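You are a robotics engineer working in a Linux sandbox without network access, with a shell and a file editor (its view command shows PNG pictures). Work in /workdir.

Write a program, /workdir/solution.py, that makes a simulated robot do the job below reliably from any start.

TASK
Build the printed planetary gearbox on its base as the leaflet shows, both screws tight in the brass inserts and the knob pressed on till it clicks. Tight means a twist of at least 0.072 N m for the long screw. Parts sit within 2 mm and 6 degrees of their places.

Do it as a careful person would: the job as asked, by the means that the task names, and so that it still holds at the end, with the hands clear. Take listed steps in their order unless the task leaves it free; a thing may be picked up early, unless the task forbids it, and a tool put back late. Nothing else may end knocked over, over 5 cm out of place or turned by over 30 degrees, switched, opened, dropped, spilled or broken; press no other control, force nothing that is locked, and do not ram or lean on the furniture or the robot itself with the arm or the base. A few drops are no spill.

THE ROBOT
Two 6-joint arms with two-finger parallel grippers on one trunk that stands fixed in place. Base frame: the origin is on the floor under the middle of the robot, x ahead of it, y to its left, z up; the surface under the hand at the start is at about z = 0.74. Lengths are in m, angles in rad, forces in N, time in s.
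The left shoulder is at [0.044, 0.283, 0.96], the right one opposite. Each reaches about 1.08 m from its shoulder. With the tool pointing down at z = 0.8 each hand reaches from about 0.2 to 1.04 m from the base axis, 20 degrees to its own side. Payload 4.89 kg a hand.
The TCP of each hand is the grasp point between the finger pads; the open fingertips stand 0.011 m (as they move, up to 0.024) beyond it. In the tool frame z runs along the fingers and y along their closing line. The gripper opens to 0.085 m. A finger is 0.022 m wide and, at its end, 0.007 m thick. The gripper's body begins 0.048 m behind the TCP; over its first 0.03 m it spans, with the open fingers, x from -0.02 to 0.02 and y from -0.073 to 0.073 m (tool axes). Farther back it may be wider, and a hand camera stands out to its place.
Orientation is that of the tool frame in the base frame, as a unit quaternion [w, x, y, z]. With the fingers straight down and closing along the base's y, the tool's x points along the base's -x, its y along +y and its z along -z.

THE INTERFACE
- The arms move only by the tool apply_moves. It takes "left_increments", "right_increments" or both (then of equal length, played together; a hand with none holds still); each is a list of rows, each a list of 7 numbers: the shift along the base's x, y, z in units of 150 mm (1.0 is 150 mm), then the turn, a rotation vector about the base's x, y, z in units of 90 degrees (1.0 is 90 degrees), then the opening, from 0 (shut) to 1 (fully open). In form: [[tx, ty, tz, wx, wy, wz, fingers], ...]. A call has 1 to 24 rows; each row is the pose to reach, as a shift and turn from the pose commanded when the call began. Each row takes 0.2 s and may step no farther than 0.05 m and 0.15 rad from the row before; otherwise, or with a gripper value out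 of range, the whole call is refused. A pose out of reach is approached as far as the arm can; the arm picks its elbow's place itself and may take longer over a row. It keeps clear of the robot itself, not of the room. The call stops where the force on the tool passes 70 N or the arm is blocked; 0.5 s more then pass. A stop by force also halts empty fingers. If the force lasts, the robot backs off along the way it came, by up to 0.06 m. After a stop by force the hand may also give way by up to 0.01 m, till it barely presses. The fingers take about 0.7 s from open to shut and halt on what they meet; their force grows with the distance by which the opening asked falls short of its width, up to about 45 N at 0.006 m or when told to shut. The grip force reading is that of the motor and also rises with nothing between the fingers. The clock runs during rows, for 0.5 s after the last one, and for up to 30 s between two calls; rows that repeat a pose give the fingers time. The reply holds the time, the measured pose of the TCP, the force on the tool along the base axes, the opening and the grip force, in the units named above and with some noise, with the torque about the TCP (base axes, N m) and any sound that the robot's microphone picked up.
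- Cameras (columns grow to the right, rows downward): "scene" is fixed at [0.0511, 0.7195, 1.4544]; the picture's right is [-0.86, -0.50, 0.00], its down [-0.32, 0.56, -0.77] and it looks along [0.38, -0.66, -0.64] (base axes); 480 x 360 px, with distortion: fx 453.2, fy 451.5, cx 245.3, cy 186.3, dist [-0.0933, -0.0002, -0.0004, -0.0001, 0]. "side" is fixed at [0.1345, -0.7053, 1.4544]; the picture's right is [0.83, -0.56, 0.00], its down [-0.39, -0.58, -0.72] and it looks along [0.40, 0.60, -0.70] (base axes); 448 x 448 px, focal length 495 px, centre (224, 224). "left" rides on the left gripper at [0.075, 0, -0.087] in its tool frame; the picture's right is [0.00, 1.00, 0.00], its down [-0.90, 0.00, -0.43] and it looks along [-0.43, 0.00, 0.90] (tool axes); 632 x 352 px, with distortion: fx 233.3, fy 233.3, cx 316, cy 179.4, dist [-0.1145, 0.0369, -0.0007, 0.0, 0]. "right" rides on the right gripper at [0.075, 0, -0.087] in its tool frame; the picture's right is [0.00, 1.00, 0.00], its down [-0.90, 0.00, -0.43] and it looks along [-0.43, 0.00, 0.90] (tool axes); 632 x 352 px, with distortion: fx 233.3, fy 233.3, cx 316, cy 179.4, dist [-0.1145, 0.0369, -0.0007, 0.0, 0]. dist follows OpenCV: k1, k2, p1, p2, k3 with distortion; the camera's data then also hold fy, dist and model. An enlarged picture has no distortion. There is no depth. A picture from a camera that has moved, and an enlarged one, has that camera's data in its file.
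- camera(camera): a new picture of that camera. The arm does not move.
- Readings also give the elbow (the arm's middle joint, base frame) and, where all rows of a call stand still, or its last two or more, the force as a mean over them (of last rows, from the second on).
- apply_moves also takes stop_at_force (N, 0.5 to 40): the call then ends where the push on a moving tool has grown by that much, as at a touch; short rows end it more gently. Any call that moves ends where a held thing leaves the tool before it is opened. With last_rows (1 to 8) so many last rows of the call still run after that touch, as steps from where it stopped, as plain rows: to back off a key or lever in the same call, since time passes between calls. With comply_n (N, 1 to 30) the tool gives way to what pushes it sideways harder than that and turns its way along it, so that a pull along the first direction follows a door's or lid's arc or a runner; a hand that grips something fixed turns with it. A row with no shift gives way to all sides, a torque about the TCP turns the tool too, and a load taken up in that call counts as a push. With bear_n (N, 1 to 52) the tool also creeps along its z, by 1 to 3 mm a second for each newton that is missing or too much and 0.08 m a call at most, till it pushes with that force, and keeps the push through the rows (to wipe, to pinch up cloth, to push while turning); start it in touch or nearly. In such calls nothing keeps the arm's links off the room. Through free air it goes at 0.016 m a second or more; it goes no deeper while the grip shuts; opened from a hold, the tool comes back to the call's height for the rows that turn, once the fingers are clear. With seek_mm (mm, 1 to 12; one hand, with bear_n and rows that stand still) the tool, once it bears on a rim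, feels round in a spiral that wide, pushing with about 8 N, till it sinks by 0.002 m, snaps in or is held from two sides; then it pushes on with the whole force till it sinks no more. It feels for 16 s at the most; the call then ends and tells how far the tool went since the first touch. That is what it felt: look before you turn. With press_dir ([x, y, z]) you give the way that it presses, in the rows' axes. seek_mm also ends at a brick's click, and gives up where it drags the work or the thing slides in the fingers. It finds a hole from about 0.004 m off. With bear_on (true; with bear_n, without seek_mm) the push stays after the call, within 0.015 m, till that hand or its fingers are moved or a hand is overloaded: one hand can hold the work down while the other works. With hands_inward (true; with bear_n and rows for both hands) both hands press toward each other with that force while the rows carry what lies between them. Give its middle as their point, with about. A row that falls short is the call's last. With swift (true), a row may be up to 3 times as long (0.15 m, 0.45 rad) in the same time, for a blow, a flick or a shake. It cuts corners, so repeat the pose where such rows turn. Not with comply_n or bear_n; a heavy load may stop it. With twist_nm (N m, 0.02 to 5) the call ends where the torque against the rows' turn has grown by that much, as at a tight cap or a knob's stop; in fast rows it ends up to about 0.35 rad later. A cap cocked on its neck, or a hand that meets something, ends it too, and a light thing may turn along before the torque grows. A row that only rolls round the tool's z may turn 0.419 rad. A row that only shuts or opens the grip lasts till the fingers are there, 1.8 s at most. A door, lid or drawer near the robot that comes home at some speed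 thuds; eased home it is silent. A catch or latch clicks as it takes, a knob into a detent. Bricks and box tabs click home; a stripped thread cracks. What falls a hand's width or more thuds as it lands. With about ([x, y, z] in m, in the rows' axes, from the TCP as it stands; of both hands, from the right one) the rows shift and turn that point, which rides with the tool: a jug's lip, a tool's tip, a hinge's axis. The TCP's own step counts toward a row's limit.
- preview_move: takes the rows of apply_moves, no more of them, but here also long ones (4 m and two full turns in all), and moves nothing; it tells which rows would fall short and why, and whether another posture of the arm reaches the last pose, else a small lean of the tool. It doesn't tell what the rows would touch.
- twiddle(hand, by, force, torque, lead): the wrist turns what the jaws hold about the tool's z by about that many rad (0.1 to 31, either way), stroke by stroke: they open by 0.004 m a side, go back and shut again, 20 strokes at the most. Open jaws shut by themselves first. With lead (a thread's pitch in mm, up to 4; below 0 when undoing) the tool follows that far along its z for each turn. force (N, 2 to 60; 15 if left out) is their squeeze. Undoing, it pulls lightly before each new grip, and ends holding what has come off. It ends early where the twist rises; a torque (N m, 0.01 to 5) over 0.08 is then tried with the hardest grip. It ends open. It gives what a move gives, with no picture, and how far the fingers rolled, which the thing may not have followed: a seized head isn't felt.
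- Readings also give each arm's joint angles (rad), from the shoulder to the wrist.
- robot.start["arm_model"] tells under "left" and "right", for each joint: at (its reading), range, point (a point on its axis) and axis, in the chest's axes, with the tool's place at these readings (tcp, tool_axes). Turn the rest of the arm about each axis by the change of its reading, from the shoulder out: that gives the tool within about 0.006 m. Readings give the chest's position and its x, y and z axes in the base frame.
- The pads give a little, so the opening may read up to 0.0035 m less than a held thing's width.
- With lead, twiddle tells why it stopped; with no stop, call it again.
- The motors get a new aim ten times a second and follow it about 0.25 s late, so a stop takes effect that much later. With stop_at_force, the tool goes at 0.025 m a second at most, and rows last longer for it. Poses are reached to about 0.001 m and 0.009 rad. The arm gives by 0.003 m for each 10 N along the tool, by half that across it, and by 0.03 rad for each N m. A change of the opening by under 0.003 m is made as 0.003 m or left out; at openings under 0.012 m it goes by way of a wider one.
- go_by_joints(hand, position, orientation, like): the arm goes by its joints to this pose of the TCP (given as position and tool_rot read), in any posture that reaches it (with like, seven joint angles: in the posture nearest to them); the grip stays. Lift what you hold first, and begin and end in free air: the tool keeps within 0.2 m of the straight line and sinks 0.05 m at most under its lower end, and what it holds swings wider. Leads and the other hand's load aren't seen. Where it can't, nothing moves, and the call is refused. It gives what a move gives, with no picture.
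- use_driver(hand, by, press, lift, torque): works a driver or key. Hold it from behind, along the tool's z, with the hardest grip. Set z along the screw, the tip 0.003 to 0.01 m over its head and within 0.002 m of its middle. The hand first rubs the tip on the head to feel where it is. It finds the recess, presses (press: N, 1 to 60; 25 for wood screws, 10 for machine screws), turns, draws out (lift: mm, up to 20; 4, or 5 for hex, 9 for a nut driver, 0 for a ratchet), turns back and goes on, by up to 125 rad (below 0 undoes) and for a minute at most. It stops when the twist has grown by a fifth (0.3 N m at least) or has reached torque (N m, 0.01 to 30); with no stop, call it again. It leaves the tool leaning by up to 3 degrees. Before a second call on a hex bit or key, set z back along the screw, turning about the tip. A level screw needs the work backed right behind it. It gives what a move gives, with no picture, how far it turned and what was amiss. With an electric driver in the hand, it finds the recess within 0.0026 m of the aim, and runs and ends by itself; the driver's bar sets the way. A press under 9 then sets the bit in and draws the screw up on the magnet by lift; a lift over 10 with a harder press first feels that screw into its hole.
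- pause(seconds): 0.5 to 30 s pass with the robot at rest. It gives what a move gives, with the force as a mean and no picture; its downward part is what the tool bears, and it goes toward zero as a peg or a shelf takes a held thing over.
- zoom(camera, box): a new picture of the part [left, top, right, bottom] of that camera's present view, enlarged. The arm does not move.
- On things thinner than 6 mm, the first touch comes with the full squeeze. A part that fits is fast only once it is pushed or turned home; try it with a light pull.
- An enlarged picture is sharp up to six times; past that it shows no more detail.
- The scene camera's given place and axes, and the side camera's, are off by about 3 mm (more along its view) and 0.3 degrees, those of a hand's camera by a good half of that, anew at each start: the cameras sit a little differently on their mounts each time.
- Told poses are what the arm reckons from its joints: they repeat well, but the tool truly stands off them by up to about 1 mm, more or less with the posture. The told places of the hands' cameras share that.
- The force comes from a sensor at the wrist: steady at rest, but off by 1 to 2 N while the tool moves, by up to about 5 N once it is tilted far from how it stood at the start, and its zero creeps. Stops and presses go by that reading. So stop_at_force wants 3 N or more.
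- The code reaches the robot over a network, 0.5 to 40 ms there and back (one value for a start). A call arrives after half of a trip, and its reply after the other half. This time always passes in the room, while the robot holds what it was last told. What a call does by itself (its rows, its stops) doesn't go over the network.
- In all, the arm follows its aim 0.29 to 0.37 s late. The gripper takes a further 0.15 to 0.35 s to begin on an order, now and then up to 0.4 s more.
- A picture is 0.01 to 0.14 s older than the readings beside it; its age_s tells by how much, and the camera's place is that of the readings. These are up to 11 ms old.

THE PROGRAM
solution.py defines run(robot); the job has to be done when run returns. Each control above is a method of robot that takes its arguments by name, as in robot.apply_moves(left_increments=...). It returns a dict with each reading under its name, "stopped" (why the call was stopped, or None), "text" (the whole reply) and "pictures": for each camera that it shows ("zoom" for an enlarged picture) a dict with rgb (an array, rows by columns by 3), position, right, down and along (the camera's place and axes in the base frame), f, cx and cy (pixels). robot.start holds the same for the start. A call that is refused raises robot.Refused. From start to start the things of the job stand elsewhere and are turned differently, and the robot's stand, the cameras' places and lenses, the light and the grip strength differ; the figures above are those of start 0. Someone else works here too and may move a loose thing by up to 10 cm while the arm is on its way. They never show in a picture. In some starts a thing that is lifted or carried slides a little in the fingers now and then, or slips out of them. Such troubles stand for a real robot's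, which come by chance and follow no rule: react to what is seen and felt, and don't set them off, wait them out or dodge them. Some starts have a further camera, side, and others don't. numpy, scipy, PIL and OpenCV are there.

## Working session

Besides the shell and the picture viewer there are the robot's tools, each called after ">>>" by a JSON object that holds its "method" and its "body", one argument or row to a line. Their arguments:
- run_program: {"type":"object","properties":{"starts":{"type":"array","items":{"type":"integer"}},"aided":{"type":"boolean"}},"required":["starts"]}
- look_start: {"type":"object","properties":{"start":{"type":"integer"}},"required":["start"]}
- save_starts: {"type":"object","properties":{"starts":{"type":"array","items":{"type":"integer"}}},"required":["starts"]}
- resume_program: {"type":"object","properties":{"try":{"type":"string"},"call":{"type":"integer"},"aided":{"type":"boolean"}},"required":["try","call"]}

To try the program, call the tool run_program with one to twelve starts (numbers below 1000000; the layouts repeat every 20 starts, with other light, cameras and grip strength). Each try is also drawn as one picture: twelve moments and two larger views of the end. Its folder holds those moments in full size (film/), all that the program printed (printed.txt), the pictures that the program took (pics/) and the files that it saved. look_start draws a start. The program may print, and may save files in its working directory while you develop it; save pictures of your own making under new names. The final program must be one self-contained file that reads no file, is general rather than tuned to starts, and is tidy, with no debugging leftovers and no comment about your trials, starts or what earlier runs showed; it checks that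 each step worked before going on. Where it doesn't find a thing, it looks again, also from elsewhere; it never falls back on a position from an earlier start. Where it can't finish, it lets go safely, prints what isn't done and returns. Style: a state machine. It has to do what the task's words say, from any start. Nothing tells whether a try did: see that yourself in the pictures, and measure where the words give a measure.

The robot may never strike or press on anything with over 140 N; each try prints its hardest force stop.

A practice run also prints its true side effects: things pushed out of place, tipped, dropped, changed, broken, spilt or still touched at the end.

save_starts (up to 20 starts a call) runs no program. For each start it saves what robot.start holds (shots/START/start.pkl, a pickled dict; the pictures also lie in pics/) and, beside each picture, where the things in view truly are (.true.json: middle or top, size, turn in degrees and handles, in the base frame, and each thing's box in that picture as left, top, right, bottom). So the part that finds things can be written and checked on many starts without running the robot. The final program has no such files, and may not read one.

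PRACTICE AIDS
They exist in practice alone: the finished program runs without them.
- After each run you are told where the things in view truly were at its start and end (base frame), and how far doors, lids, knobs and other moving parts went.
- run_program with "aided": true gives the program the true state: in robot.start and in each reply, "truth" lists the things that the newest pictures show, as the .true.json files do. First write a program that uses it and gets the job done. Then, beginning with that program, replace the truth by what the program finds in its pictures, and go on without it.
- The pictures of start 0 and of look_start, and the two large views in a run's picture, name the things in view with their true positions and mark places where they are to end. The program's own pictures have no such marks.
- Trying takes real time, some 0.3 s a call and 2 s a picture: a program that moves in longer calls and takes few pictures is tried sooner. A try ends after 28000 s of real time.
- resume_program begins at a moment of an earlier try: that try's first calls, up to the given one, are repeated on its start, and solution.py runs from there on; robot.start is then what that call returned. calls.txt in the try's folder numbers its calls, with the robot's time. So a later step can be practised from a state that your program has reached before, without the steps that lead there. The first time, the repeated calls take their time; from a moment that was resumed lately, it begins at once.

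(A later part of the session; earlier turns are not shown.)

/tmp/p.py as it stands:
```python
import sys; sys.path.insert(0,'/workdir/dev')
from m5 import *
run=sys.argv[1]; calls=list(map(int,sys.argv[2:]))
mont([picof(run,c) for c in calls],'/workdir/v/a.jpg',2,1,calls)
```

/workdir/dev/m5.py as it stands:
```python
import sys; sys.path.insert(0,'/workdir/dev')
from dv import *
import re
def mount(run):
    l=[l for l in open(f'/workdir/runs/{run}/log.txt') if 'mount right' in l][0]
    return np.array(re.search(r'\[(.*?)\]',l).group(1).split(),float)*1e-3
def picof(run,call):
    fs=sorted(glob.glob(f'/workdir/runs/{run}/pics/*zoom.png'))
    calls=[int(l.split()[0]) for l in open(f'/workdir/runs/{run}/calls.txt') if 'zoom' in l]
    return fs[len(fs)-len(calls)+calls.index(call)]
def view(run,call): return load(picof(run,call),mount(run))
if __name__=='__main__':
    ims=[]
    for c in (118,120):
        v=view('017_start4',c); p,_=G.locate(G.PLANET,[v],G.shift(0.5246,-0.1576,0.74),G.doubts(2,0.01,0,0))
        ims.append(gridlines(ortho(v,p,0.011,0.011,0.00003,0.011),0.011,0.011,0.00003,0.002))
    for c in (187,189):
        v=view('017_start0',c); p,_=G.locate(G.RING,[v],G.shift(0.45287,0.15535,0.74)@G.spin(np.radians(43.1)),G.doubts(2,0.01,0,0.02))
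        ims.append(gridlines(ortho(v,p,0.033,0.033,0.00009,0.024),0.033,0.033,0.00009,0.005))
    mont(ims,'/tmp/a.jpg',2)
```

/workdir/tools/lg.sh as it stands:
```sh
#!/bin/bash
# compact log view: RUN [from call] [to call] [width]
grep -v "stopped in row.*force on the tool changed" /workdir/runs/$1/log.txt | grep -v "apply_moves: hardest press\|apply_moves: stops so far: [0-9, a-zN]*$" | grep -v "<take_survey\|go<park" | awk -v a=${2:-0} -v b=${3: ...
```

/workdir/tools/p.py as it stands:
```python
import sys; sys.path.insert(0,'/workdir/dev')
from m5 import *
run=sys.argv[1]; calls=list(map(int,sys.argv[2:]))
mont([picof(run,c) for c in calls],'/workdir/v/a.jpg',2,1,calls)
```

```bash
cd /workdir && tools/lg.sh 022_start42 525 595 150 | grep -v "settle"; python tools/p.py 022_start42 619 621 535 538 580 598
```

```text
 go<rise #525 l [432.10 -62.50 910.80] yaw -20.3 tilt 0.5 err -0.2 0.0 -0.3 F -0.2 -1.1 -0.1 w 12.9 
 check #526 [432.81 -63.46 822.33] yaw 99.3 tilt 0.3 share 0.98 moved -0.06 -0.71 0.34
== choose [screw 1] call 526 t=1263
 plan left [386.04 -242.26 831.50] yaw -14.7 tilt 0.0 part [386.04 -242.26 749.01] yaw -89.7 tilt 0.0
== pick [screw 1] call 526 t=1263
 measure_part #530 [386.11 -240.37 748.26] yaw -89.7 tilt 0.1 share 0.58 moved 0.06 1.89 -0.75
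 go<pick #531 l [386.50 -240.70 840.80] yaw -14.8 tilt 0.2 err 0.5 -0.4 0.1 F -0.1 -1.5 -0.1 w 16.8 
 go<pick #533 l [385.90 -239.80 831.40] yaw -14.8 tilt 0.2 err 0.2 0.2 0.7 F -0.2 -1.8 0.6 w 16.8 
 set_fingers<pick #534 l [385.90 -239.60 830.50] yaw -14.7 tilt 0.2 err 0.2 0.4 -0.2 F -0.2 -1.7 0.6 w 8.7 
 go<rise #535 l [385.80 -239.70 906.10] yaw -14.7 tilt 0.2 err 0.1 0.3 0.4 F -0.0 -1.1 -0.5 w 8.7 
 measure_grasp #536 [386.91 -240.72 823.91] yaw -89.7 tilt 1.0 share 0.53 moved 0.85 -0.87 0.06
 measure_grasp #536 [409.03 -245.92 833.77] yaw -89.6 tilt 27.4 share 0.31 moved -0.12 -0.05 -0.15
 measure_grasp #536 [389.48 -241.33 832.70] yaw -89.6 tilt 11.6 share 0.48 moved 0.11 -0.65 -0.39
 measure_grasp #536 [406.99 -245.37 832.66] yaw -89.6 tilt 25.2 share 0.34 moved 0.01 -0.07 -0.15
== carry [screw 1] call 536 t=1278
 measure_grasp #538 [421.58 -74.67 871.56] yaw -28.5 tilt 0.1 share 0.25 moved -0.54 0.45 0.55
 measure_grasp #538 [423.05 -73.13 868.31] yaw -28.5 tilt 2.9 share 0.32 moved -0.07 0.93 0.24
 measure_grasp #538 [421.86 -73.78 866.05] yaw -28.5 tilt 0.7 share 0.28 moved -0.21 1.40 0.05
 measure_grasp #538 [424.37 -71.35 857.31] yaw -28.4 tilt 2.4 share 0.42 moved -0.73 0.68 0.36
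 measure_stack #539 [432.74 -63.58 739.99] yaw 91.7 tilt 0.0 share 0.69 moved -0.14 -0.82 -0.01
== insert [screw 1] call 539 t=1282
 go<insert #540 l [405.40 -93.40 925.00] yaw 46.4 tilt 1.4 err 0.2 -0.4 0.4 F -0.0 -1.4 0.1 w 8.7 
 go<insert #542 l [405.30 -92.80 910.60] yaw 46.4 tilt 1.4 err 0.1 -0.5 51.0 F -0.2 -1.3 1.1 w 8.7 STOP
 wiggle<insert #543 l [405.40 -92.10 910.60] yaw 46.4 tilt 1.4 err 0.2 0.2 1.0 F 0.0 -2.2 2.6 w 8.7 
 go<insert #544 l [405.40 -92.30 910.60] yaw 46.4 tilt 1.5 err 0.2 0.0 51.0 F 0.3 -1.3 1.2 w 8.7 STOP
 wiggle<insert #545 l [405.70 -92.60 910.50] yaw 46.4 tilt 1.4 err 0.5 -0.3 0.9 F -0.1 -0.6 3.4 w 8.7 
 go<insert #546 l [405.40 -92.80 910.50] yaw 46.4 tilt 1.5 err 0.2 -0.5 50.9 F 0.0 -1.2 1.2 w 8.7 STOP
 wiggle<insert #547 l [405.20 -92.20 910.30] yaw 46.5 tilt 1.5 err -0.0 0.1 0.8 F 0.1 -0.6 2.6 w 8.7 
 go<insert #548 l [405.30 -92.40 910.40] yaw 46.4 tilt 1.5 err 0.1 -0.1 50.8 F 0.1 -1.2 1.2 w 8.7 STOP
 wiggle<insert #549 l [405.40 -92.70 910.30] yaw 46.5 tilt 1.5 err 0.2 -0.4 0.9 F 0.2 -0.5 3.5 w 8.7 
 go<insert #550 l [405.40 -92.60 910.50] yaw 46.4 tilt 1.4 err 0.2 -0.3 50.9 F 0.3 -1.2 1.8 w 8.7 STOP
screw 1: it does not go in
== recover [screw 1] call 550 t=1317
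 go<rise #551 l [405.00 -92.50 926.50] yaw 46.4 tilt 1.4 err -0.2 -0.2 -0.2 F 0.2 -1.2 -0.3 w 8.7 
== carry [screw 1] call 551 t=1319
 measure_grasp #553 [424.86 -92.96 871.58] yaw -95.9 tilt 0.8 share 0.62 moved -0.61 0.25 0.13
 measure_grasp #553 [461.10 -106.92 868.79] yaw -95.8 tilt 27.4 share 0.30 moved 0.03 -0.04 0.18
 measure_grasp #553 [457.41 -105.02 870.29] yaw -95.9 tilt 25.3 share 0.38 moved 0.37 0.30 -0.16
 measure_grasp #553 [418.12 -90.64 876.96] yaw -96.0 tilt 4.7 share 0.35 moved 0.23 -0.40 -0.64
 measure_stack #554 [432.54 -62.93 740.00] yaw 91.6 tilt 0.0 share 0.61 moved -0.20 0.65 0.01
== insert [screw 1] call 554 t=1322
 go<insert #555 l [402.80 -82.90 924.20] yaw -21.5 tilt 2.1 err 0.3 -0.0 -0.2 F 0.0 -1.6 0.0 w 8.7 
 go<insert #556 l [402.80 -82.80 910.60] yaw -21.5 tilt 2.1 err 0.3 0.1 51.2 F 0.0 -0.7 1.2 w 8.7 STOP
 wiggle<insert #557 l [402.80 -82.90 910.60] yaw -21.5 tilt 2.1 err 0.3 -0.0 1.0 F -0.2 -1.1 3.1 w 8.7 
 go<insert #558 l [402.80 -83.00 910.60] yaw -21.5 tilt 2.1 err 0.3 -0.1 51.2 F 0.0 -1.1 1.5 w 8.7 STOP
 wiggle<insert #559 l [403.00 -82.70 910.50] yaw -21.5 tilt 2.1 err 0.5 0.2 0.9 F 0.0 -1.1 3.4 w 8.7 
 go<insert #560 l [403.00 -82.80 910.60] yaw -21.5 tilt 2.1 err 0.5 0.1 51.2 F 0.3 -0.8 1.5 w 8.7 STOP
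 wiggle<insert #561 l [402.80 -82.70 910.50] yaw -21.5 tilt 2.1 err 0.3 0.2 0.9 F -0.2 -0.4 3.8 w 8.7 
 go<insert #562 l [402.80 -82.60 910.60] yaw -21.5 tilt 2.1 err 0.3 0.3 51.2 F 0.4 -1.1 1.7 w 8.7 STOP
 wiggle<insert #563 l [402.50 -82.90 909.40] yaw -21.5 tilt 2.0 err 0.0 -0.0 -0.2 F -0.2 -1.4 0.1 w 8.7 
 go<insert #565 l [402.70 -82.90 858.80] yaw -21.5 tilt 2.0 err 0.2 -0.0 -0.6 F -0.1 -1.2 -0.0 w 8.7 
== release [screw 1] call 565 t=1363
 set_fingers<let_go #566 l [402.70 -82.90 858.80] yaw -21.5 tilt 2.0 err 0.2 -0.0 -0.6 F -0.1 -1.2 0.0 w 14.4 
 go<rise #567 l [402.50 -82.90 888.70] yaw -21.5 tilt 2.0 err 0.0 -0.0 -0.7 F -0.0 -1.1 -0.3 w 14.4 
== check [screw 1] call 567 t=1366
 go<rise #568 l [402.50 -82.50 918.70] yaw -21.5 tilt 2.0 err 0.0 0.4 -0.7 F 0.2 -1.1 -0.4 w 14.4 
 check #569 [409.47 -87.68 768.69] yaw -95.9 tilt 0.1 share 0.22 moved -1.18 -1.64 -0.30
== choose [screw 2] call 569 t=1368
 plan left [386.24 -277.26 831.50] yaw -14.7 tilt 0.0 part [386.24 -277.26 749.01] yaw -89.7 tilt 0.0
== pick [screw 2] call 569 t=1368
 measure_part #573 [386.19 -275.32 748.48] yaw -89.7 tilt 0.1 share 0.61 moved -0.05 1.94 -0.53
 go<pick #574 l [386.50 -275.30 840.60] yaw -15.1 tilt 0.3 err 0.3 -0.1 -0.4 F 0.3 -1.3 -0.0 w 17.7 
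 go<pick #575 l [386.40 -275.30 830.40] yaw -15.1 tilt 0.3 err 0.2 -0.1 -0.6 F 0.3 -1.4 0.5 w 17.7 
 set_fingers<pick #576 l [386.50 -275.30 830.50] yaw -15.1 tilt 0.3 err 0.3 -0.1 -0.5 F 0.3 -1.3 0.6 w 8.7 
 go<rise #577 l [386.10 -275.20 905.40] yaw -15.1 tilt 0.3 err -0.1 0.0 -0.6 F -0.0 -0.9 -0.6 w 8.7 
 measure_grasp #578 [387.15 -275.85 823.98] yaw -89.7 tilt 1.2 share 0.50 moved 1.39 -0.66 0.59
 measure_grasp #578 [391.68 -277.06 827.54] yaw -89.6 tilt 8.5 share 0.48 moved -0.80 -0.07 0.35
 measure_grasp #578 [386.10 -275.61 824.54] yaw -89.7 tilt 2.2 share 0.64 moved 0.82 -0.55 -1.90
 measure_grasp #578 [387.49 -275.93 827.85] yaw -89.7 tilt 5.1 share 0.54 moved 0.76 -0.49 0.26
== carry [screw 2] call 578 t=1381
 measure_grasp #580 [469.61 -42.21 868.73] yaw -81.3 tilt 0.3 share 0.56 moved 0.47 0.04 -0.99
 measure_grasp #580 [470.04 -42.27 878.87] yaw -81.2 tilt 7.4 share 0.38 moved 1.02 -0.06 0.39
 measure_grasp #580 [472.02 -42.50 879.15] yaw -81.2 tilt 9.2 share 0.44 moved 0.54 -0.00 0.34
 measure_grasp #580 [473.06 -42.61 880.96] yaw -81.2 tilt 10.9 share 0.38 moved 0.02 0.07 -0.32
 measure_stack #581 [432.90 -62.99 740.02] yaw 91.7 tilt 0.0 share 0.46 moved 0.36 -0.05 0.02
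== insert [screw 2] call 581 t=1385
 go<insert #582 l [458.00 -40.20 910.60] yaw -6.2 tilt 2.5 err 0.5 -0.1 -0.2 F 0.2 -1.1 0.1 w 8.7 
 go<insert #587 l [457.60 -39.10 902.30] yaw -6.2 tilt 2.4 err 0.5 -0.0 50.1 F 0.4 -1.4 0.7 w 8.7 STOP
 wiggle<insert #588 l [457.20 -39.00 902.30] yaw -6.2 tilt 2.4 err 0.1 0.1 1.0 F 0.4 -0.9 3.0 w 8.7 
 go<insert #589 l [457.40 -39.00 902.30] yaw -6.2 tilt 2.4 err 0.3 0.1 50.1 F 0.1 -1.3 1.1 w 8.7 STOP
 wiggle<insert #590 l [457.30 -39.40 902.20] yaw -6.2 tilt 2.6 err 0.2 -0.3 0.9 F 0.3 -1.4 3.4 w 8.7 
 go<insert #591 l [457.30 -39.40 902.20] yaw -6.2 tilt 2.5 err 0.2 -0.3 50.0 F 0.4 -1.6 0.7 w 8.7 STOP
 wiggle<insert #592 l [457.10 -38.90 902.30] yaw -6.2 tilt 2.4 err 0.0 0.2 1.1 F 1.1 -0.9 3.3 w 8.7 
 go<insert #593 l [457.30 -38.80 902.30] yaw -6.2 tilt 2.5 err 0.2 0.3 50.1 F 0.9 -1.4 0.7 w 8.7 STOP
 wiggle<insert #594 l [457.20 -39.30 902.20] yaw -6.2 tilt 2.6 err 0.1 -0.2 0.9 F 0.6 -0.9 3.3 w 8.7 
 go<insert #595 l [457.30 -39.40 902.20] yaw -6.2 tilt 2.5 err 0.2 -0.3 50.0 F 0.8 -1.4 0.4 w 8.7 STOP
screw 2: it does not go in
== recover [screw 2] call 595 t=1424Traceback (most recent call last):
  File "/workdir/tools/p.py", line 4, in <module>
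    mont([picof(run,c) for c in calls],'/workdir/v/a.jpg',2,1,calls)
          ~~~~~^^^^^^^
  File "/workdir/dev/m5.py", line 10, in picof
    return fs[len(fs)-len(calls)+calls.index(call)]
                                 ~~~~~~~~~~~^^^^^^
ValueError: 535 is not in list
```

View /workdir/v/a.jpg

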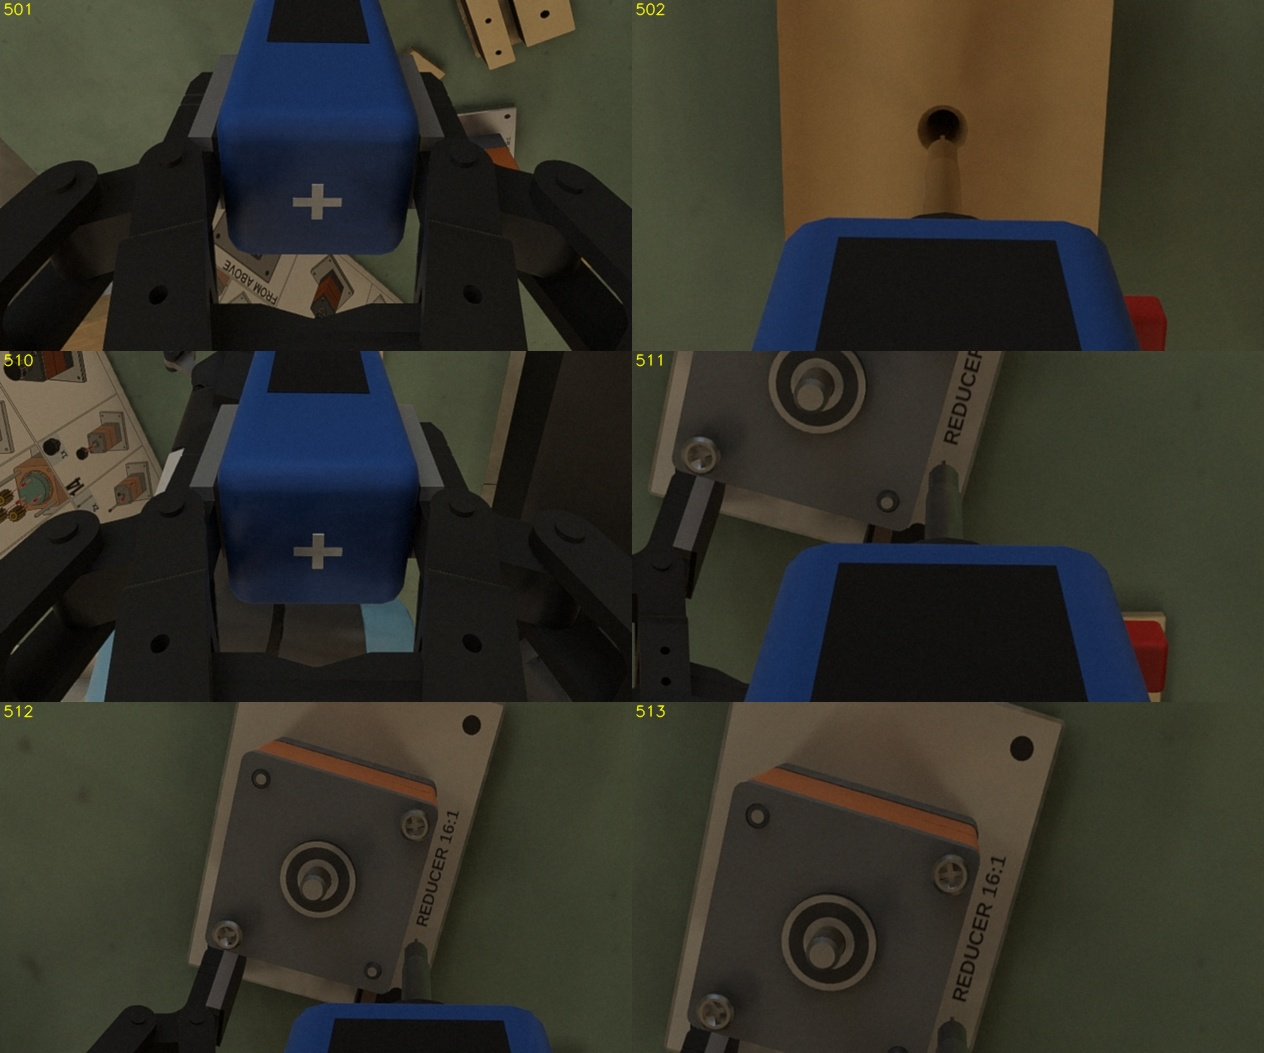

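```bash
cd /workdir && python tools/p.py 022_start42 536 538 553 578 580 598
```

```text
(no output)
```

View /workdir/v/a.jpg

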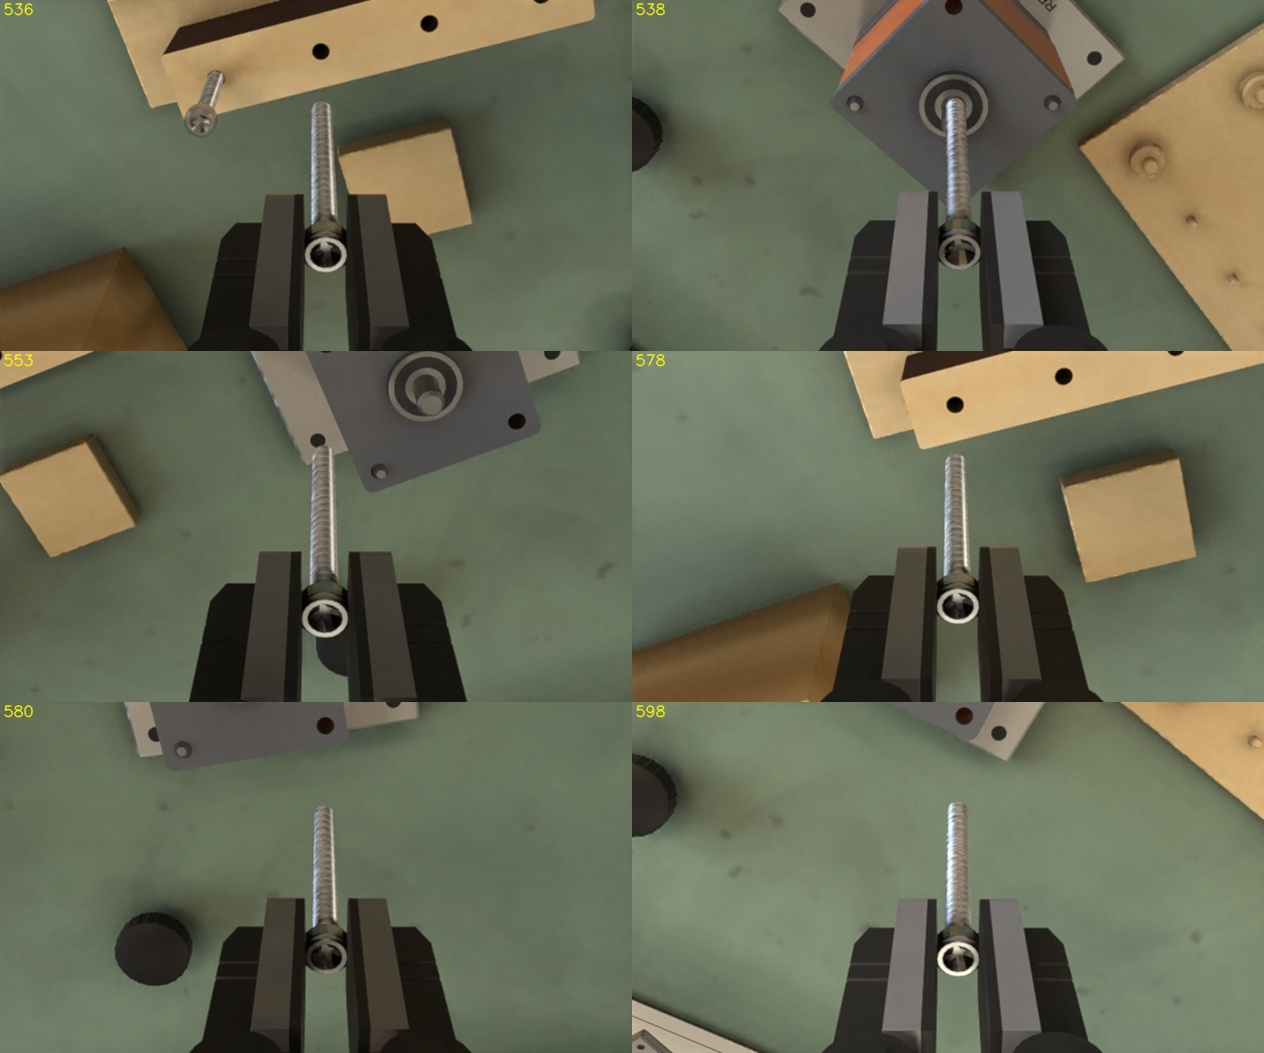

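```bash
cd /workdir && tools/lg.sh 022_start41 195 215 150 | grep -v "settle"; echo; tools/lg.sh 022_start51 165 212 150 | grep -v "settle"
```

```text
 measure_part #198 [327.91 -258.32 748.55] yaw -88.2 tilt 0.0 share 0.57 moved -0.66 -0.84 -0.07
 go<pick #199 r [328.30 -258.30 852.50] yaw 1.8 tilt 0.2 err 0.4 0.1 0.5 F 0.5 0.3 -0.2 w 12.8 
 go<pick #200 r [328.20 -258.30 824.60] yaw 1.8 tilt 0.2 err 0.3 0.1 -0.4 F 0.2 0.0 -0.0 w 12.8 
 set_fingers<pick #201 r [328.20 -258.40 824.60] yaw 1.8 tilt 0.1 err 0.3 -0.0 -0.4 F 0.2 -0.7 0.1 w 4.8 
 go<rise #202 r [327.80 -258.20 900.10] yaw 1.8 tilt 0.2 err -0.1 0.2 0.1 F -0.2 -0.1 -0.4 w 4.8 
 measure_grasp #203 [326.76 -257.74 824.20] yaw -88.2 tilt 0.7 share 0.55 moved -0.73 0.31 0.15
 measure_grasp #203 [354.68 -257.26 820.01] yaw -88.1 tilt 16.3 share 0.58 moved 0.25 -0.08 0.45
 measure_grasp #203 [354.88 -257.17 823.40] yaw -88.1 tilt 18.3 share 0.65 moved -0.04 0.00 0.07
 measure_grasp #203 [350.60 -257.11 829.66] yaw -88.2 tilt 20.8 share 0.42 moved 0.22 0.23 0.44
== carry [dowel 2] call 203 t=398
 measure_grasp #205 [426.01 -88.23 811.84] yaw -74.9 tilt 0.5 share 0.70 moved 0.18 -0.13 1.07
 measure_stack #206 [390.68 -69.32 740.06] yaw 90.0 tilt 0.0 share 0.83 moved 0.18 -0.25 -0.05
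== insert [dowel 2] call 206 t=402
 go<insert #207 r [412.10 -93.60 853.00] yaw 15.1 tilt 18.3 err 0.2 -0.1 -0.3 F -0.4 0.3 0.2 w 4.8 
 go<insert #210 r [412.00 -93.90 844.50] yaw 15.1 tilt 18.3 err 0.7 -0.0 19.2 F -0.5 0.3 1.3 w 4.8 STOP
 wiggle<insert #211 r [411.20 -93.60 844.50] yaw 15.2 tilt 18.3 err -0.1 0.3 1.0 F -0.6 -1.0 1.1 w 4.8 
 go<insert #212 r [411.50 -94.50 825.90] yaw 15.3 tilt 18.5 err 0.2 -0.6 0.6 F -0.9 -2.5 1.6 w 4.8 
== release [dowel 2] call 212 t=420
 set_fingers<let_go #213 r [411.90 -93.60 825.60] yaw 15.3 tilt 18.5 err 0.6 0.3 0.3 F -0.8 0.0 0.6 w 12.8 
 go<rise #214 r [411.30 -94.20 855.90] yaw 15.3 tilt 18.5 err -0.0 -0.3 0.6 F -0.7 0.3 0.4 w 12.8 
== check [dowel 2] call 214 t=423
 go<rise #215 r [411.50 -93.80 885.60] yaw 15.3 tilt 18.5 err 0.2 0.1 0.3 F -0.7 0.2 -0.0 w 12.8 

 measure_part #168 [363.93 -210.51 744.40] yaw -87.8 tilt 0.4 share 0.52 moved -2.00 -0.33 0.17
 go<pick #169 l [364.10 -211.40 847.80] yaw -27.9 tilt 0.3 err 0.4 -0.5 -0.0 F -0.3 0.5 0.2 w 12.9 
 go<pick #171 l [364.00 -211.20 820.50] yaw -27.9 tilt 0.3 err 0.6 -0.5 -0.3 F -0.2 0.4 0.6 w 12.9 
 set_fingers<pick #172 l [364.00 -211.10 820.50] yaw -27.9 tilt 0.3 err 0.6 -0.4 -0.3 F -0.1 0.5 0.7 w 4.8 
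 go<rise #173 l [363.80 -210.90 896.00] yaw -27.9 tilt 0.3 err 0.4 -0.2 0.2 F -0.5 0.7 0.2 w 4.8 
 measure_grasp #174 [363.85 -211.19 819.83] yaw -87.8 tilt 0.4 share 0.57 moved 0.31 -0.51 -0.08
 measure_grasp #174 [384.90 -221.36 827.68] yaw -88.2 tilt 20.6 share 0.76 moved 0.25 0.55 -0.38
 measure_grasp #174 [379.43 -219.26 826.48] yaw -87.8 tilt 16.2 share 0.20 moved 0.03 -0.14 0.05
 measure_grasp #174 [381.70 -220.25 832.73] yaw -88.0 tilt 18.4 share 0.34 moved 0.11 0.07 -0.47
== carry [dowel 2] call 174 t=319
 measure_grasp #176 [434.59 -87.51 810.95] yaw -76.8 tilt 0.3 share 0.70 moved -0.02 0.02 0.67
 measure_stack #177 [397.19 -63.50 740.04] yaw 96.1 tilt 0.0 share 0.84 moved -0.19 0.02 -0.04
== insert [dowel 2] call 177 t=322
 go<insert #178 l [426.20 -84.50 850.50] yaw -16.6 tilt 20.8 err 2.1 -1.6 5.9 F -2.7 1.7 1.5 w 4.8 STOP
dowel 2: it met something on the way down
== recover [dowel 2] call 178 t=325
 go<rise #179 l [426.30 -84.40 850.60] yaw -16.6 tilt 20.8 err -0.2 -0.8 0.1 F -2.4 1.7 1.0 w 4.8 
== carry [dowel 2] call 179 t=326
 measure_grasp #181 [433.71 -86.92 810.30] yaw -76.8 tilt 0.5 share 0.29 moved 0.12 0.49 0.15
 measure_grasp #181 [431.24 -87.02 808.64] yaw -76.7 tilt 6.6 share 0.33 moved -0.04 -0.27 -0.46
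 measure_grasp #181 [422.79 -83.84 806.66] yaw -76.9 tilt 2.6 share 0.44 moved 0.03 0.44 -0.43
 measure_grasp #181 [421.48 -83.51 807.31] yaw -76.9 tilt 4.9 share 0.46 moved -0.04 0.39 -0.53
 measure_stack #182 [397.37 -63.38 740.06] yaw 96.1 tilt 0.0 share 0.85 moved 0.18 0.12 0.02
== insert [dowel 2] call 182 t=328
 go<insert #183 l [432.00 -86.30 848.60] yaw -16.8 tilt 18.3 err -0.3 -1.3 -0.0 F -1.5 0.8 0.6 w 4.8 
 go<insert #185 l [432.90 -84.80 841.20] yaw -16.8 tilt 18.3 err 0.4 -0.6 20.6 F -2.1 1.1 1.2 w 4.8 STOP
 wiggle<insert #186 l [432.20 -85.30 841.00] yaw -16.8 tilt 18.5 err -0.3 -1.1 0.8 F -0.9 1.1 3.1 w 4.8 
 go<insert #187 l [432.50 -85.50 840.90] yaw -16.8 tilt 18.3 err -0.0 -1.3 20.3 F -0.9 1.0 0.8 w 4.8 STOP
 wiggle<insert #188 l [432.30 -85.40 840.80] yaw -16.8 tilt 18.6 err -0.2 -1.2 0.9 F -1.5 0.8 3.2 w 4.8 
 go<insert #189 l [432.60 -85.60 840.60] yaw -16.8 tilt 18.4 err 0.1 -1.4 20.0 F -0.9 1.1 0.8 w 4.8 STOP
 wiggle<insert #190 l [432.20 -85.20 840.50] yaw -16.8 tilt 18.6 err -0.3 -1.0 0.9 F -1.2 0.3 3.0 w 4.8 
 go<insert #191 l [432.50 -85.20 840.20] yaw -16.8 tilt 18.4 err -0.0 -1.0 19.6 F -1.1 0.9 0.9 w 4.8 STOP
 wiggle<insert #192 l [432.00 -85.20 840.00] yaw -16.8 tilt 18.8 err -0.5 -1.0 0.8 F -2.8 1.7 3.4 w 4.8 
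 go<insert #193 l [432.30 -85.30 839.70] yaw -16.8 tilt 18.8 err -0.2 -1.1 19.1 F -1.6 1.1 0.2 w 4.8 STOP
dowel 2: it does not go in
== recover [dowel 2] call 193 t=362
 go<rise #194 l [432.50 -84.70 850.70] yaw -16.8 tilt 18.8 err -0.0 -0.5 0.2 F -1.6 1.0 -0.5 w 4.8 
== carry [dowel 2] call 194 t=363
 measure_grasp #196 [433.43 -87.56 810.85] yaw -76.9 tilt 0.7 share 0.53 moved -0.20 0.17 -0.18
 measure_grasp #196 [419.08 -84.32 796.54] yaw -77.3 tilt 12.4 share 0.57 moved -0.78 -0.28 0.54
 measure_grasp #196 [418.95 -84.22 797.76] yaw -77.4 tilt 14.4 share 0.61 moved -0.62 -0.30 0.87
 measure_grasp #196 [418.42 -84.05 794.55] yaw -77.5 tilt 16.0 share 0.45 moved 0.39 -0.51 0.45
 measure_stack #197 [396.86 -62.80 740.05] yaw 96.1 tilt 0.0 share 0.92 moved -0.51 0.58 -0.01
== insert [dowel 2] call 197 t=365
 go<insert #198 l [424.60 -83.90 865.90] yaw -16.3 tilt 4.5 err -0.2 -0.9 0.4 F -0.6 0.5 0.3 w 4.8 
 go<insert #200 l [425.10 -83.30 843.90] yaw -16.3 tilt 4.5 err 0.1 -0.7 6.4 F -1.3 0.7 0.5 w 4.8 STOP
 wiggle<insert #201 l [424.60 -83.40 843.80] yaw -16.3 tilt 4.6 err -0.4 -0.8 0.9 F -0.9 1.0 3.2 w 4.8 
 go<insert #202 l [424.60 -83.40 843.90] yaw -16.3 tilt 4.5 err -0.4 -0.8 6.4 F -0.8 0.9 1.2 w 4.8 STOP
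 wiggle<insert #203 l [425.00 -83.00 843.80] yaw -16.3 tilt 4.5 err 0.0 -0.4 0.9 F -1.2 0.5 3.4 w 4.8 
 go<insert #204 l [425.10 -83.10 843.80] yaw -16.2 tilt 4.5 err 0.1 -0.5 6.3 F -0.9 0.6 1.4 w 4.8 STOP
 wiggle<insert #205 l [424.50 -83.50 843.80] yaw -16.3 tilt 4.5 err -0.5 -0.9 1.0 F -0.4 1.4 2.2 w 4.8 
 go<insert #206 l [424.60 -83.60 843.80] yaw -16.3 tilt 4.5 err -0.4 -1.0 6.3 F -0.6 1.2 0.3 w 4.8 STOP
 wiggle<insert #207 l [425.20 -83.40 843.40] yaw -16.3 tilt 4.5 err 0.2 -0.8 0.6 F -0.9 0.9 3.2 w 4.8 
 go<insert #208 l [425.20 -83.60 843.50] yaw -16.3 tilt 4.5 err 0.2 -1.0 6.0 F -0.5 0.8 1.1 w 4.8 STOP
== release [dowel 2] call 208 t=401
 set_fingers<let_go #209 l [425.20 -83.60 843.50] yaw -16.3 tilt 4.5 err 0.2 -1.0 0.0 F -0.7 1.1 0.3 w 12.9 
 go<rise #210 l [424.70 -83.20 873.40] yaw -16.3 tilt 4.5 err -0.3 -0.6 -0.1 F -0.8 0.8 0.0 w 12.9 
== check [dowel 2] call 210 t=404
 go<rise #211 l [424.50 -83.50 903.80] yaw -16.3 tilt 4.5 err -0.5 -0.9 0.3 F -0.6 0.8 -0.2 w 12.9 
 check #212 [419.85 -82.44 750.25] yaw -76.4 tilt 0.2 share 0.07 moved -1.77 0.33 0.20
```

```bash
cd /workdir && tools/lg.sh 022_start48 20 125 170 | grep -v "settle"
```

```text
 calibrate #29 [449.31 -7.46 739.98] yaw 88.3 tilt 0.0 share 0.75 moved -0.01 0.00 -0.02
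 calibrate #42 [449.97 -7.47 740.00] yaw 88.2 tilt 0.0 share 0.94 moved -0.01 0.00 -0.00
 base [449.98 -7.47 740.00] yaw 88.2 tilt 0.0
 rack [431.01 -225.46 738.31] yaw -93.8 tilt 0.0
 block [611.79 -319.73 738.61] yaw 55.8 tilt 0.0
 board [371.73 162.59 738.58] yaw 96.5 tilt 0.0
 bearing [405.78 103.11 751.69] yaw -0.0 tilt 0.0
 bearing [349.42 97.09 752.98] yaw 0.0 tilt 0.0
 output carrier [307.32 -99.36 737.38] yaw 87.5 tilt 0.0
 middle carrier [591.05 -81.81 737.55] yaw 89.5 tilt 0.0
 planet [326.39 283.17 739.51] yaw -0.0 tilt 0.0
 planet [361.94 -86.78 738.91] yaw -0.0 tilt 0.0
 planet [476.04 109.26 739.26] yaw 0.0 tilt 0.0
 planet [517.03 102.65 739.79] yaw 0.0 tilt 0.0
 planet [559.42 151.34 739.43] yaw -0.0 tilt 0.0
 planet [476.08 284.52 738.40] yaw -0.0 tilt 0.0
 ring [542.64 223.22 738.53] yaw 8.8 tilt 0.0
 ring [564.88 13.03 738.63] yaw 3.9 tilt 0.0
 sun gear [661.62 181.96 739.61] yaw -0.0 tilt 0.0
 cover [528.54 -179.69 748.65] yaw 11.9 tilt 0.0
 knob [308.22 -18.01 737.75] yaw -0.0 tilt 0.0
 driver [609.99 -319.83 739.42] yaw 56.1 tilt 0.0
 dowel [434.48 -173.07 744.31] yaw -93.8 tilt 0.0
 dowel [432.17 -208.00 744.31] yaw -93.8 tilt 0.0
 screw [429.85 -242.92 744.31] yaw -93.8 tilt 0.0
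 screw [427.53 -277.84 744.31] yaw -93.8 tilt 0.0
 mount right [0.0244 1.5549 -1.6909 1.5735 -2.2288 0.4335 0.9256]
 mount left [0.7201 -0.3309 -1.8353 -2.7735 0.4351 1.0353 1.2141]
== choose [the bearing in the base] call 42 t=102
 plan left [349.42 97.09 779.02] yaw -15.0 tilt 0.0 part [349.42 97.09 752.98] yaw 0.0 tilt 0.0
== pick [the bearing in the base] call 42 t=102
 measure_part #46 [350.75 96.27 752.79] yaw -0.0 tilt 0.2 share 0.96 moved 1.33 -0.82 -0.19
 go<pick #47 l [350.50 96.60 787.60] yaw -14.9 tilt 0.2 err -0.2 0.3 -0.4 F 0.7 -0.7 0.3 w 30.1 
 go<pick #48 l [350.60 96.80 779.20] yaw -14.9 tilt 0.2 err -0.1 0.5 0.4 F 0.1 -0.7 0.5 w 30.1 
 set_fingers<pick #49 l [350.50 96.50 778.40] yaw -14.9 tilt 0.2 err -0.2 0.2 -0.4 F 0.1 -0.6 0.5 w 22.0 
 go<rise #50 l [350.60 96.50 818.80] yaw -14.9 tilt 0.2 err -0.1 0.2 -0.0 F -0.2 0.0 -0.8 w 22.0 
 measure_grasp #51 [351.04 96.66 793.97] yaw -0.0 tilt 0.5 share 0.94 moved 0.14 0.16 0.78
== carry [the bearing in the base] call 51 t=117
 measure_grasp #53 [471.00 -13.64 814.57] yaw -1.5 tilt 0.4 share 0.98 moved -0.24 -0.01 0.10
 measure_stack #54 [450.03 -7.58 740.03] yaw 88.2 tilt 0.0 share 0.97 moved 0.05 -0.11 0.03
== insert [the bearing in the base] call 54 t=121
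 go<insert #55 l [449.50 -7.10 797.70] yaw -16.4 tilt 0.2 err -0.4 0.4 -0.1 F -0.0 -0.4 0.2 w 22.0 
 go<insert #58 l [449.90 -8.00 794.40] yaw -16.4 tilt 0.2 err -0.1 -0.4 8.6 F -0.2 -0.2 1.0 w 22.0 STOP
 wiggle<insert #59 l [449.50 -7.60 794.40] yaw -16.4 tilt 0.2 err -0.5 0.0 1.0 F -0.6 0.2 3.1 w 22.0 
 go<insert #60 l [449.40 -7.60 794.40] yaw -16.4 tilt 0.2 err -0.6 0.0 8.6 F 0.3 -0.3 0.4 w 22.0 STOP
 wiggle<insert #61 l [450.10 -7.70 794.40] yaw -16.9 tilt 0.3 err 0.1 -0.1 1.0 F 0.1 -0.2 3.5 w 22.0 
 go<insert #62 l [450.00 -7.60 794.50] yaw -16.9 tilt 0.5 err -0.0 0.0 8.7 F 0.2 -0.4 1.4 w 22.0 STOP
 #63 apply_moves: the left tool went since the first touch: [-0.0006, -0.0015, 0.0]
 bear<insert #63 l [449.40 -9.30 794.20] yaw -17.8 tilt 0.0 err -0.6 -1.7 -0.3 F -0.7 -0.7 8.2 w 22.0 
 go<insert #64 l [448.10 -9.70 794.20] yaw -16.8 tilt 0.5 err -1.3 -0.4 0.0 F 3.1 1.8 0.9 w 22.0 
 go<insert #65 l [448.30 -9.80 794.20] yaw -16.7 tilt 0.3 err -1.7 -2.2 8.4 F 1.1 -0.5 1.4 w 22.0 STOP
 wiggle<insert #66 l [449.50 -7.80 794.30] yaw -16.2 tilt 0.5 err -0.5 -0.2 1.1 F 0.2 -0.2 3.1 w 22.0 
 go<insert #67 l [449.50 -7.70 794.40] yaw -16.2 tilt 0.6 err -0.5 -0.1 8.6 F 0.2 -0.4 1.4 w 22.0 STOP
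the bearing in the base: it does not go in
== recover [the bearing in the base] call 67 t=168
 go<rise #68 l [449.40 -7.60 799.50] yaw -16.2 tilt 0.6 err -0.6 0.0 -0.2 F 0.2 -0.1 -0.3 w 22.0 
== carry [the bearing in the base] call 68 t=169
 measure_grasp #70 [471.17 -13.83 814.62] yaw -1.3 tilt 4.3 share 0.94 moved 0.49 -0.16 0.05
 measure_stack #71 [449.68 -7.09 739.98] yaw 88.5 tilt 0.0 share 0.97 moved -0.35 0.50 -0.05
== insert [the bearing in the base] call 71 t=172
 go<insert #72 l [449.90 -7.50 797.70] yaw -16.2 tilt 4.8 err -0.9 0.4 0.1 F 0.3 -0.7 0.8 w 22.0 
 go<insert #74 l [451.00 -8.50 795.10] yaw -16.2 tilt 4.8 err -0.5 -0.4 9.5 F 0.2 -0.6 1.5 w 22.0 STOP
 wiggle<insert #75 l [450.70 -8.50 795.10] yaw -16.2 tilt 4.8 err -0.8 -0.4 1.0 F 0.4 -0.3 3.1 w 22.0 
 go<insert #76 l [450.60 -8.40 795.10] yaw -16.2 tilt 4.8 err -0.9 -0.3 9.5 F 0.2 0.1 0.7 w 22.0 STOP
 wiggle<insert #77 l [450.90 -8.10 795.10] yaw -16.2 tilt 4.8 err -0.6 -0.0 1.0 F 0.6 -0.1 3.1 w 22.0 
 go<insert #78 l [450.80 -8.00 795.10] yaw -16.2 tilt 4.8 err -0.7 0.1 9.5 F 0.7 0.3 1.2 w 22.0 STOP
 #79 apply_moves: the left tool went since the first touch: [-0.0017, -0.0013, 0.0]
 bear<insert #79 l [449.10 -9.30 795.20] yaw -17.3 tilt 4.4 err -2.4 -1.2 0.1 F 0.1 -0.1 8.0 w 22.0 
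 go<insert #80 l [448.20 -8.40 795.30] yaw -16.1 tilt 5.0 err -0.9 0.9 0.1 F 0.9 -0.8 3.4 w 22.0 
 go<insert #81 l [447.80 -8.40 795.40] yaw -16.0 tilt 4.9 err -3.7 -0.3 9.8 F 1.3 -0.6 1.2 w 22.0 STOP
 wiggle<insert #82 l [451.80 -8.90 795.10] yaw -16.6 tilt 4.5 err 0.3 -0.8 0.7 F -0.7 -1.2 3.6 w 22.0 
 go<insert #83 l [451.90 -8.60 795.10] yaw -16.6 tilt 4.2 err 0.4 -0.5 9.5 F 0.0 -0.3 1.0 w 22.0 STOP
the bearing in the base: it does not go in
== recover [the bearing in the base] call 83 t=217
 go<rise #84 l [451.80 -8.30 799.90] yaw -16.6 tilt 4.2 err 0.3 -0.2 0.2 F 0.6 -0.6 -0.5 w 22.0 
== carry [the bearing in the base] call 84 t=219
 measure_grasp #86 [470.60 -13.12 813.36] yaw -1.7 tilt 0.3 share 0.97 moved -0.28 0.24 -0.20
 measure_stack #87 [449.29 -7.18 739.99] yaw 88.5 tilt 0.0 share 0.96 moved -0.38 -0.10 0.01
== insert [the bearing in the base] call 87 t=221
 go<insert #88 l [451.20 -8.50 798.20] yaw -16.6 tilt 4.7 err 0.4 -0.3 0.4 F 1.2 -0.5 0.3 w 22.0 
 go<insert #90 l [450.50 -8.60 795.40] yaw -16.6 tilt 4.7 err 0.1 -0.6 7.1 F 0.4 0.2 0.8 w 22.0 STOP
 wiggle<insert #91 l [450.90 -8.10 795.30] yaw -16.6 tilt 4.7 err 0.5 -0.1 0.9 F 0.9 -0.8 3.1 w 22.0 
 go<insert #92 l [450.90 -8.10 795.30] yaw -16.6 tilt 4.7 err 0.5 -0.1 7.0 F 0.4 0.2 1.3 w 22.0 STOP
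 wiggle<insert #93 l [450.40 -8.30 795.20] yaw -16.6 tilt 4.7 err -0.0 -0.3 0.9 F -0.2 -0.2 3.2 w 22.0 
 go<insert #94 l [450.30 -8.00 795.20] yaw -16.6 tilt 4.9 err -0.1 0.0 6.9 F 0.6 0.1 1.2 w 22.0 STOP
 #95 apply_moves: the left tool went since the first touch: [-0.0016, -0.0011, -0.0001]
 bear<insert #95 l [448.70 -9.20 795.20] yaw -17.4 tilt 4.5 err -1.7 -1.2 0.0 F 0.1 -0.4 7.9 w 22.0 
 go<insert #96 l [448.00 -8.30 795.00] yaw -16.5 tilt 4.5 err -0.7 0.9 -0.2 F 0.4 -1.3 3.6 w 22.0 
 go<insert #97 l [448.00 -8.20 795.10] yaw -16.0 tilt 5.0 err -2.4 -0.2 6.8 F -0.2 0.2 1.3 w 22.0 STOP
 wiggle<insert #98 l [449.90 -8.20 795.40] yaw -16.0 tilt 4.9 err -0.5 -0.2 1.3 F 1.1 -1.3 2.6 w 22.0 
 go<insert #99 l [449.80 -8.10 795.40] yaw -16.0 tilt 5.0 err -0.6 -0.1 7.1 F 0.0 -0.8 0.2 w 22.0 STOP
the bearing in the base: it does not go in
== recover [the bearing in the base] call 99 t=266
 go<rise #100 l [450.00 -8.50 799.10] yaw -16.0 tilt 5.0 err -0.4 -0.5 -0.7 F 0.4 0.0 -0.6 w 22.0 
== set_down [the bearing in the base] call 100 t=268
 go<set_down #102 l [540.80 331.30 765.50] yaw -29.8 tilt 4.9 err -0.4 -0.4 2.7 F 0.8 -0.6 0.6 w 22.0 STOP
 set_fingers<let_go #103 l [540.80 331.30 765.50] yaw -29.8 tilt 4.9 err -0.4 -0.4 0.0 F 0.8 -0.8 0.3 w 26.7 
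 go<rise #104 l [540.70 331.20 795.30] yaw -29.8 tilt 4.9 err -0.5 -0.5 -0.2 F 0.3 -0.6 -0.1 w 26.7 
== search [the bearing in the base] call 104 t=279
 inspect #110 [539.97 332.66 740.26] yaw 1.4 tilt 0.0 share 0.92 moved -0.03 -0.34 -10.74
== choose [the bearing in the base] call 110 t=288
 plan left [539.98 332.65 766.29] yaw -13.6 tilt 0.0 part [539.97 332.66 740.26] yaw 1.4 tilt 0.0
== pick [the bearing in the base] call 110 t=288
 measure_part #114 [540.03 332.69 740.04] yaw 1.4 tilt 0.2 share 0.95 moved 0.06 0.03 -0.21
 go<pick #115 l [539.60 332.20 774.90] yaw -13.7 tilt 0.4 err -0.4 -0.5 -0.4 F 0.9 -0.2 0.2 w 30.4 
 go<pick #117 l [539.80 332.30 765.70] yaw -13.7 tilt 0.4 err -0.6 -0.6 -0.4 F 0.8 0.3 0.5 w 30.4 
 set_fingers<pick #118 l [539.80 332.30 765.70] yaw -13.7 tilt 0.4 err -0.6 -0.6 -0.4 F 0.8 0.3 0.5 w 22.0 
 go<rise #119 l [539.80 332.30 805.80] yaw -13.7 tilt 0.4 err -0.6 -0.6 -0.3 F 0.2 -0.4 0.0 w 22.0 
 measure_grasp #120 [539.97 332.76 780.28] yaw 1.4 tilt 0.1 share 0.94 moved -0.00 0.37 0.14
== carry [the bearing in the base] call 120 t=307
 measure_grasp #122 [469.91 -13.57 815.06] yaw -1.4 tilt 0.1 share 0.98 moved -0.23 -0.28 -0.02
 measure_stack #123 [449.24 -7.18 740.00] yaw 88.5 tilt 0.0 share 0.98 moved -0.05 0.00 0.01
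== insert [the bearing in the base] call 123 t=313
 go<insert #124 l [449.10 -7.70 798.30] yaw -16.4 tilt 0.5 err -0.2 -0.3 -0.2 F 0.2 -0.3 0.5 w 22.0 
```

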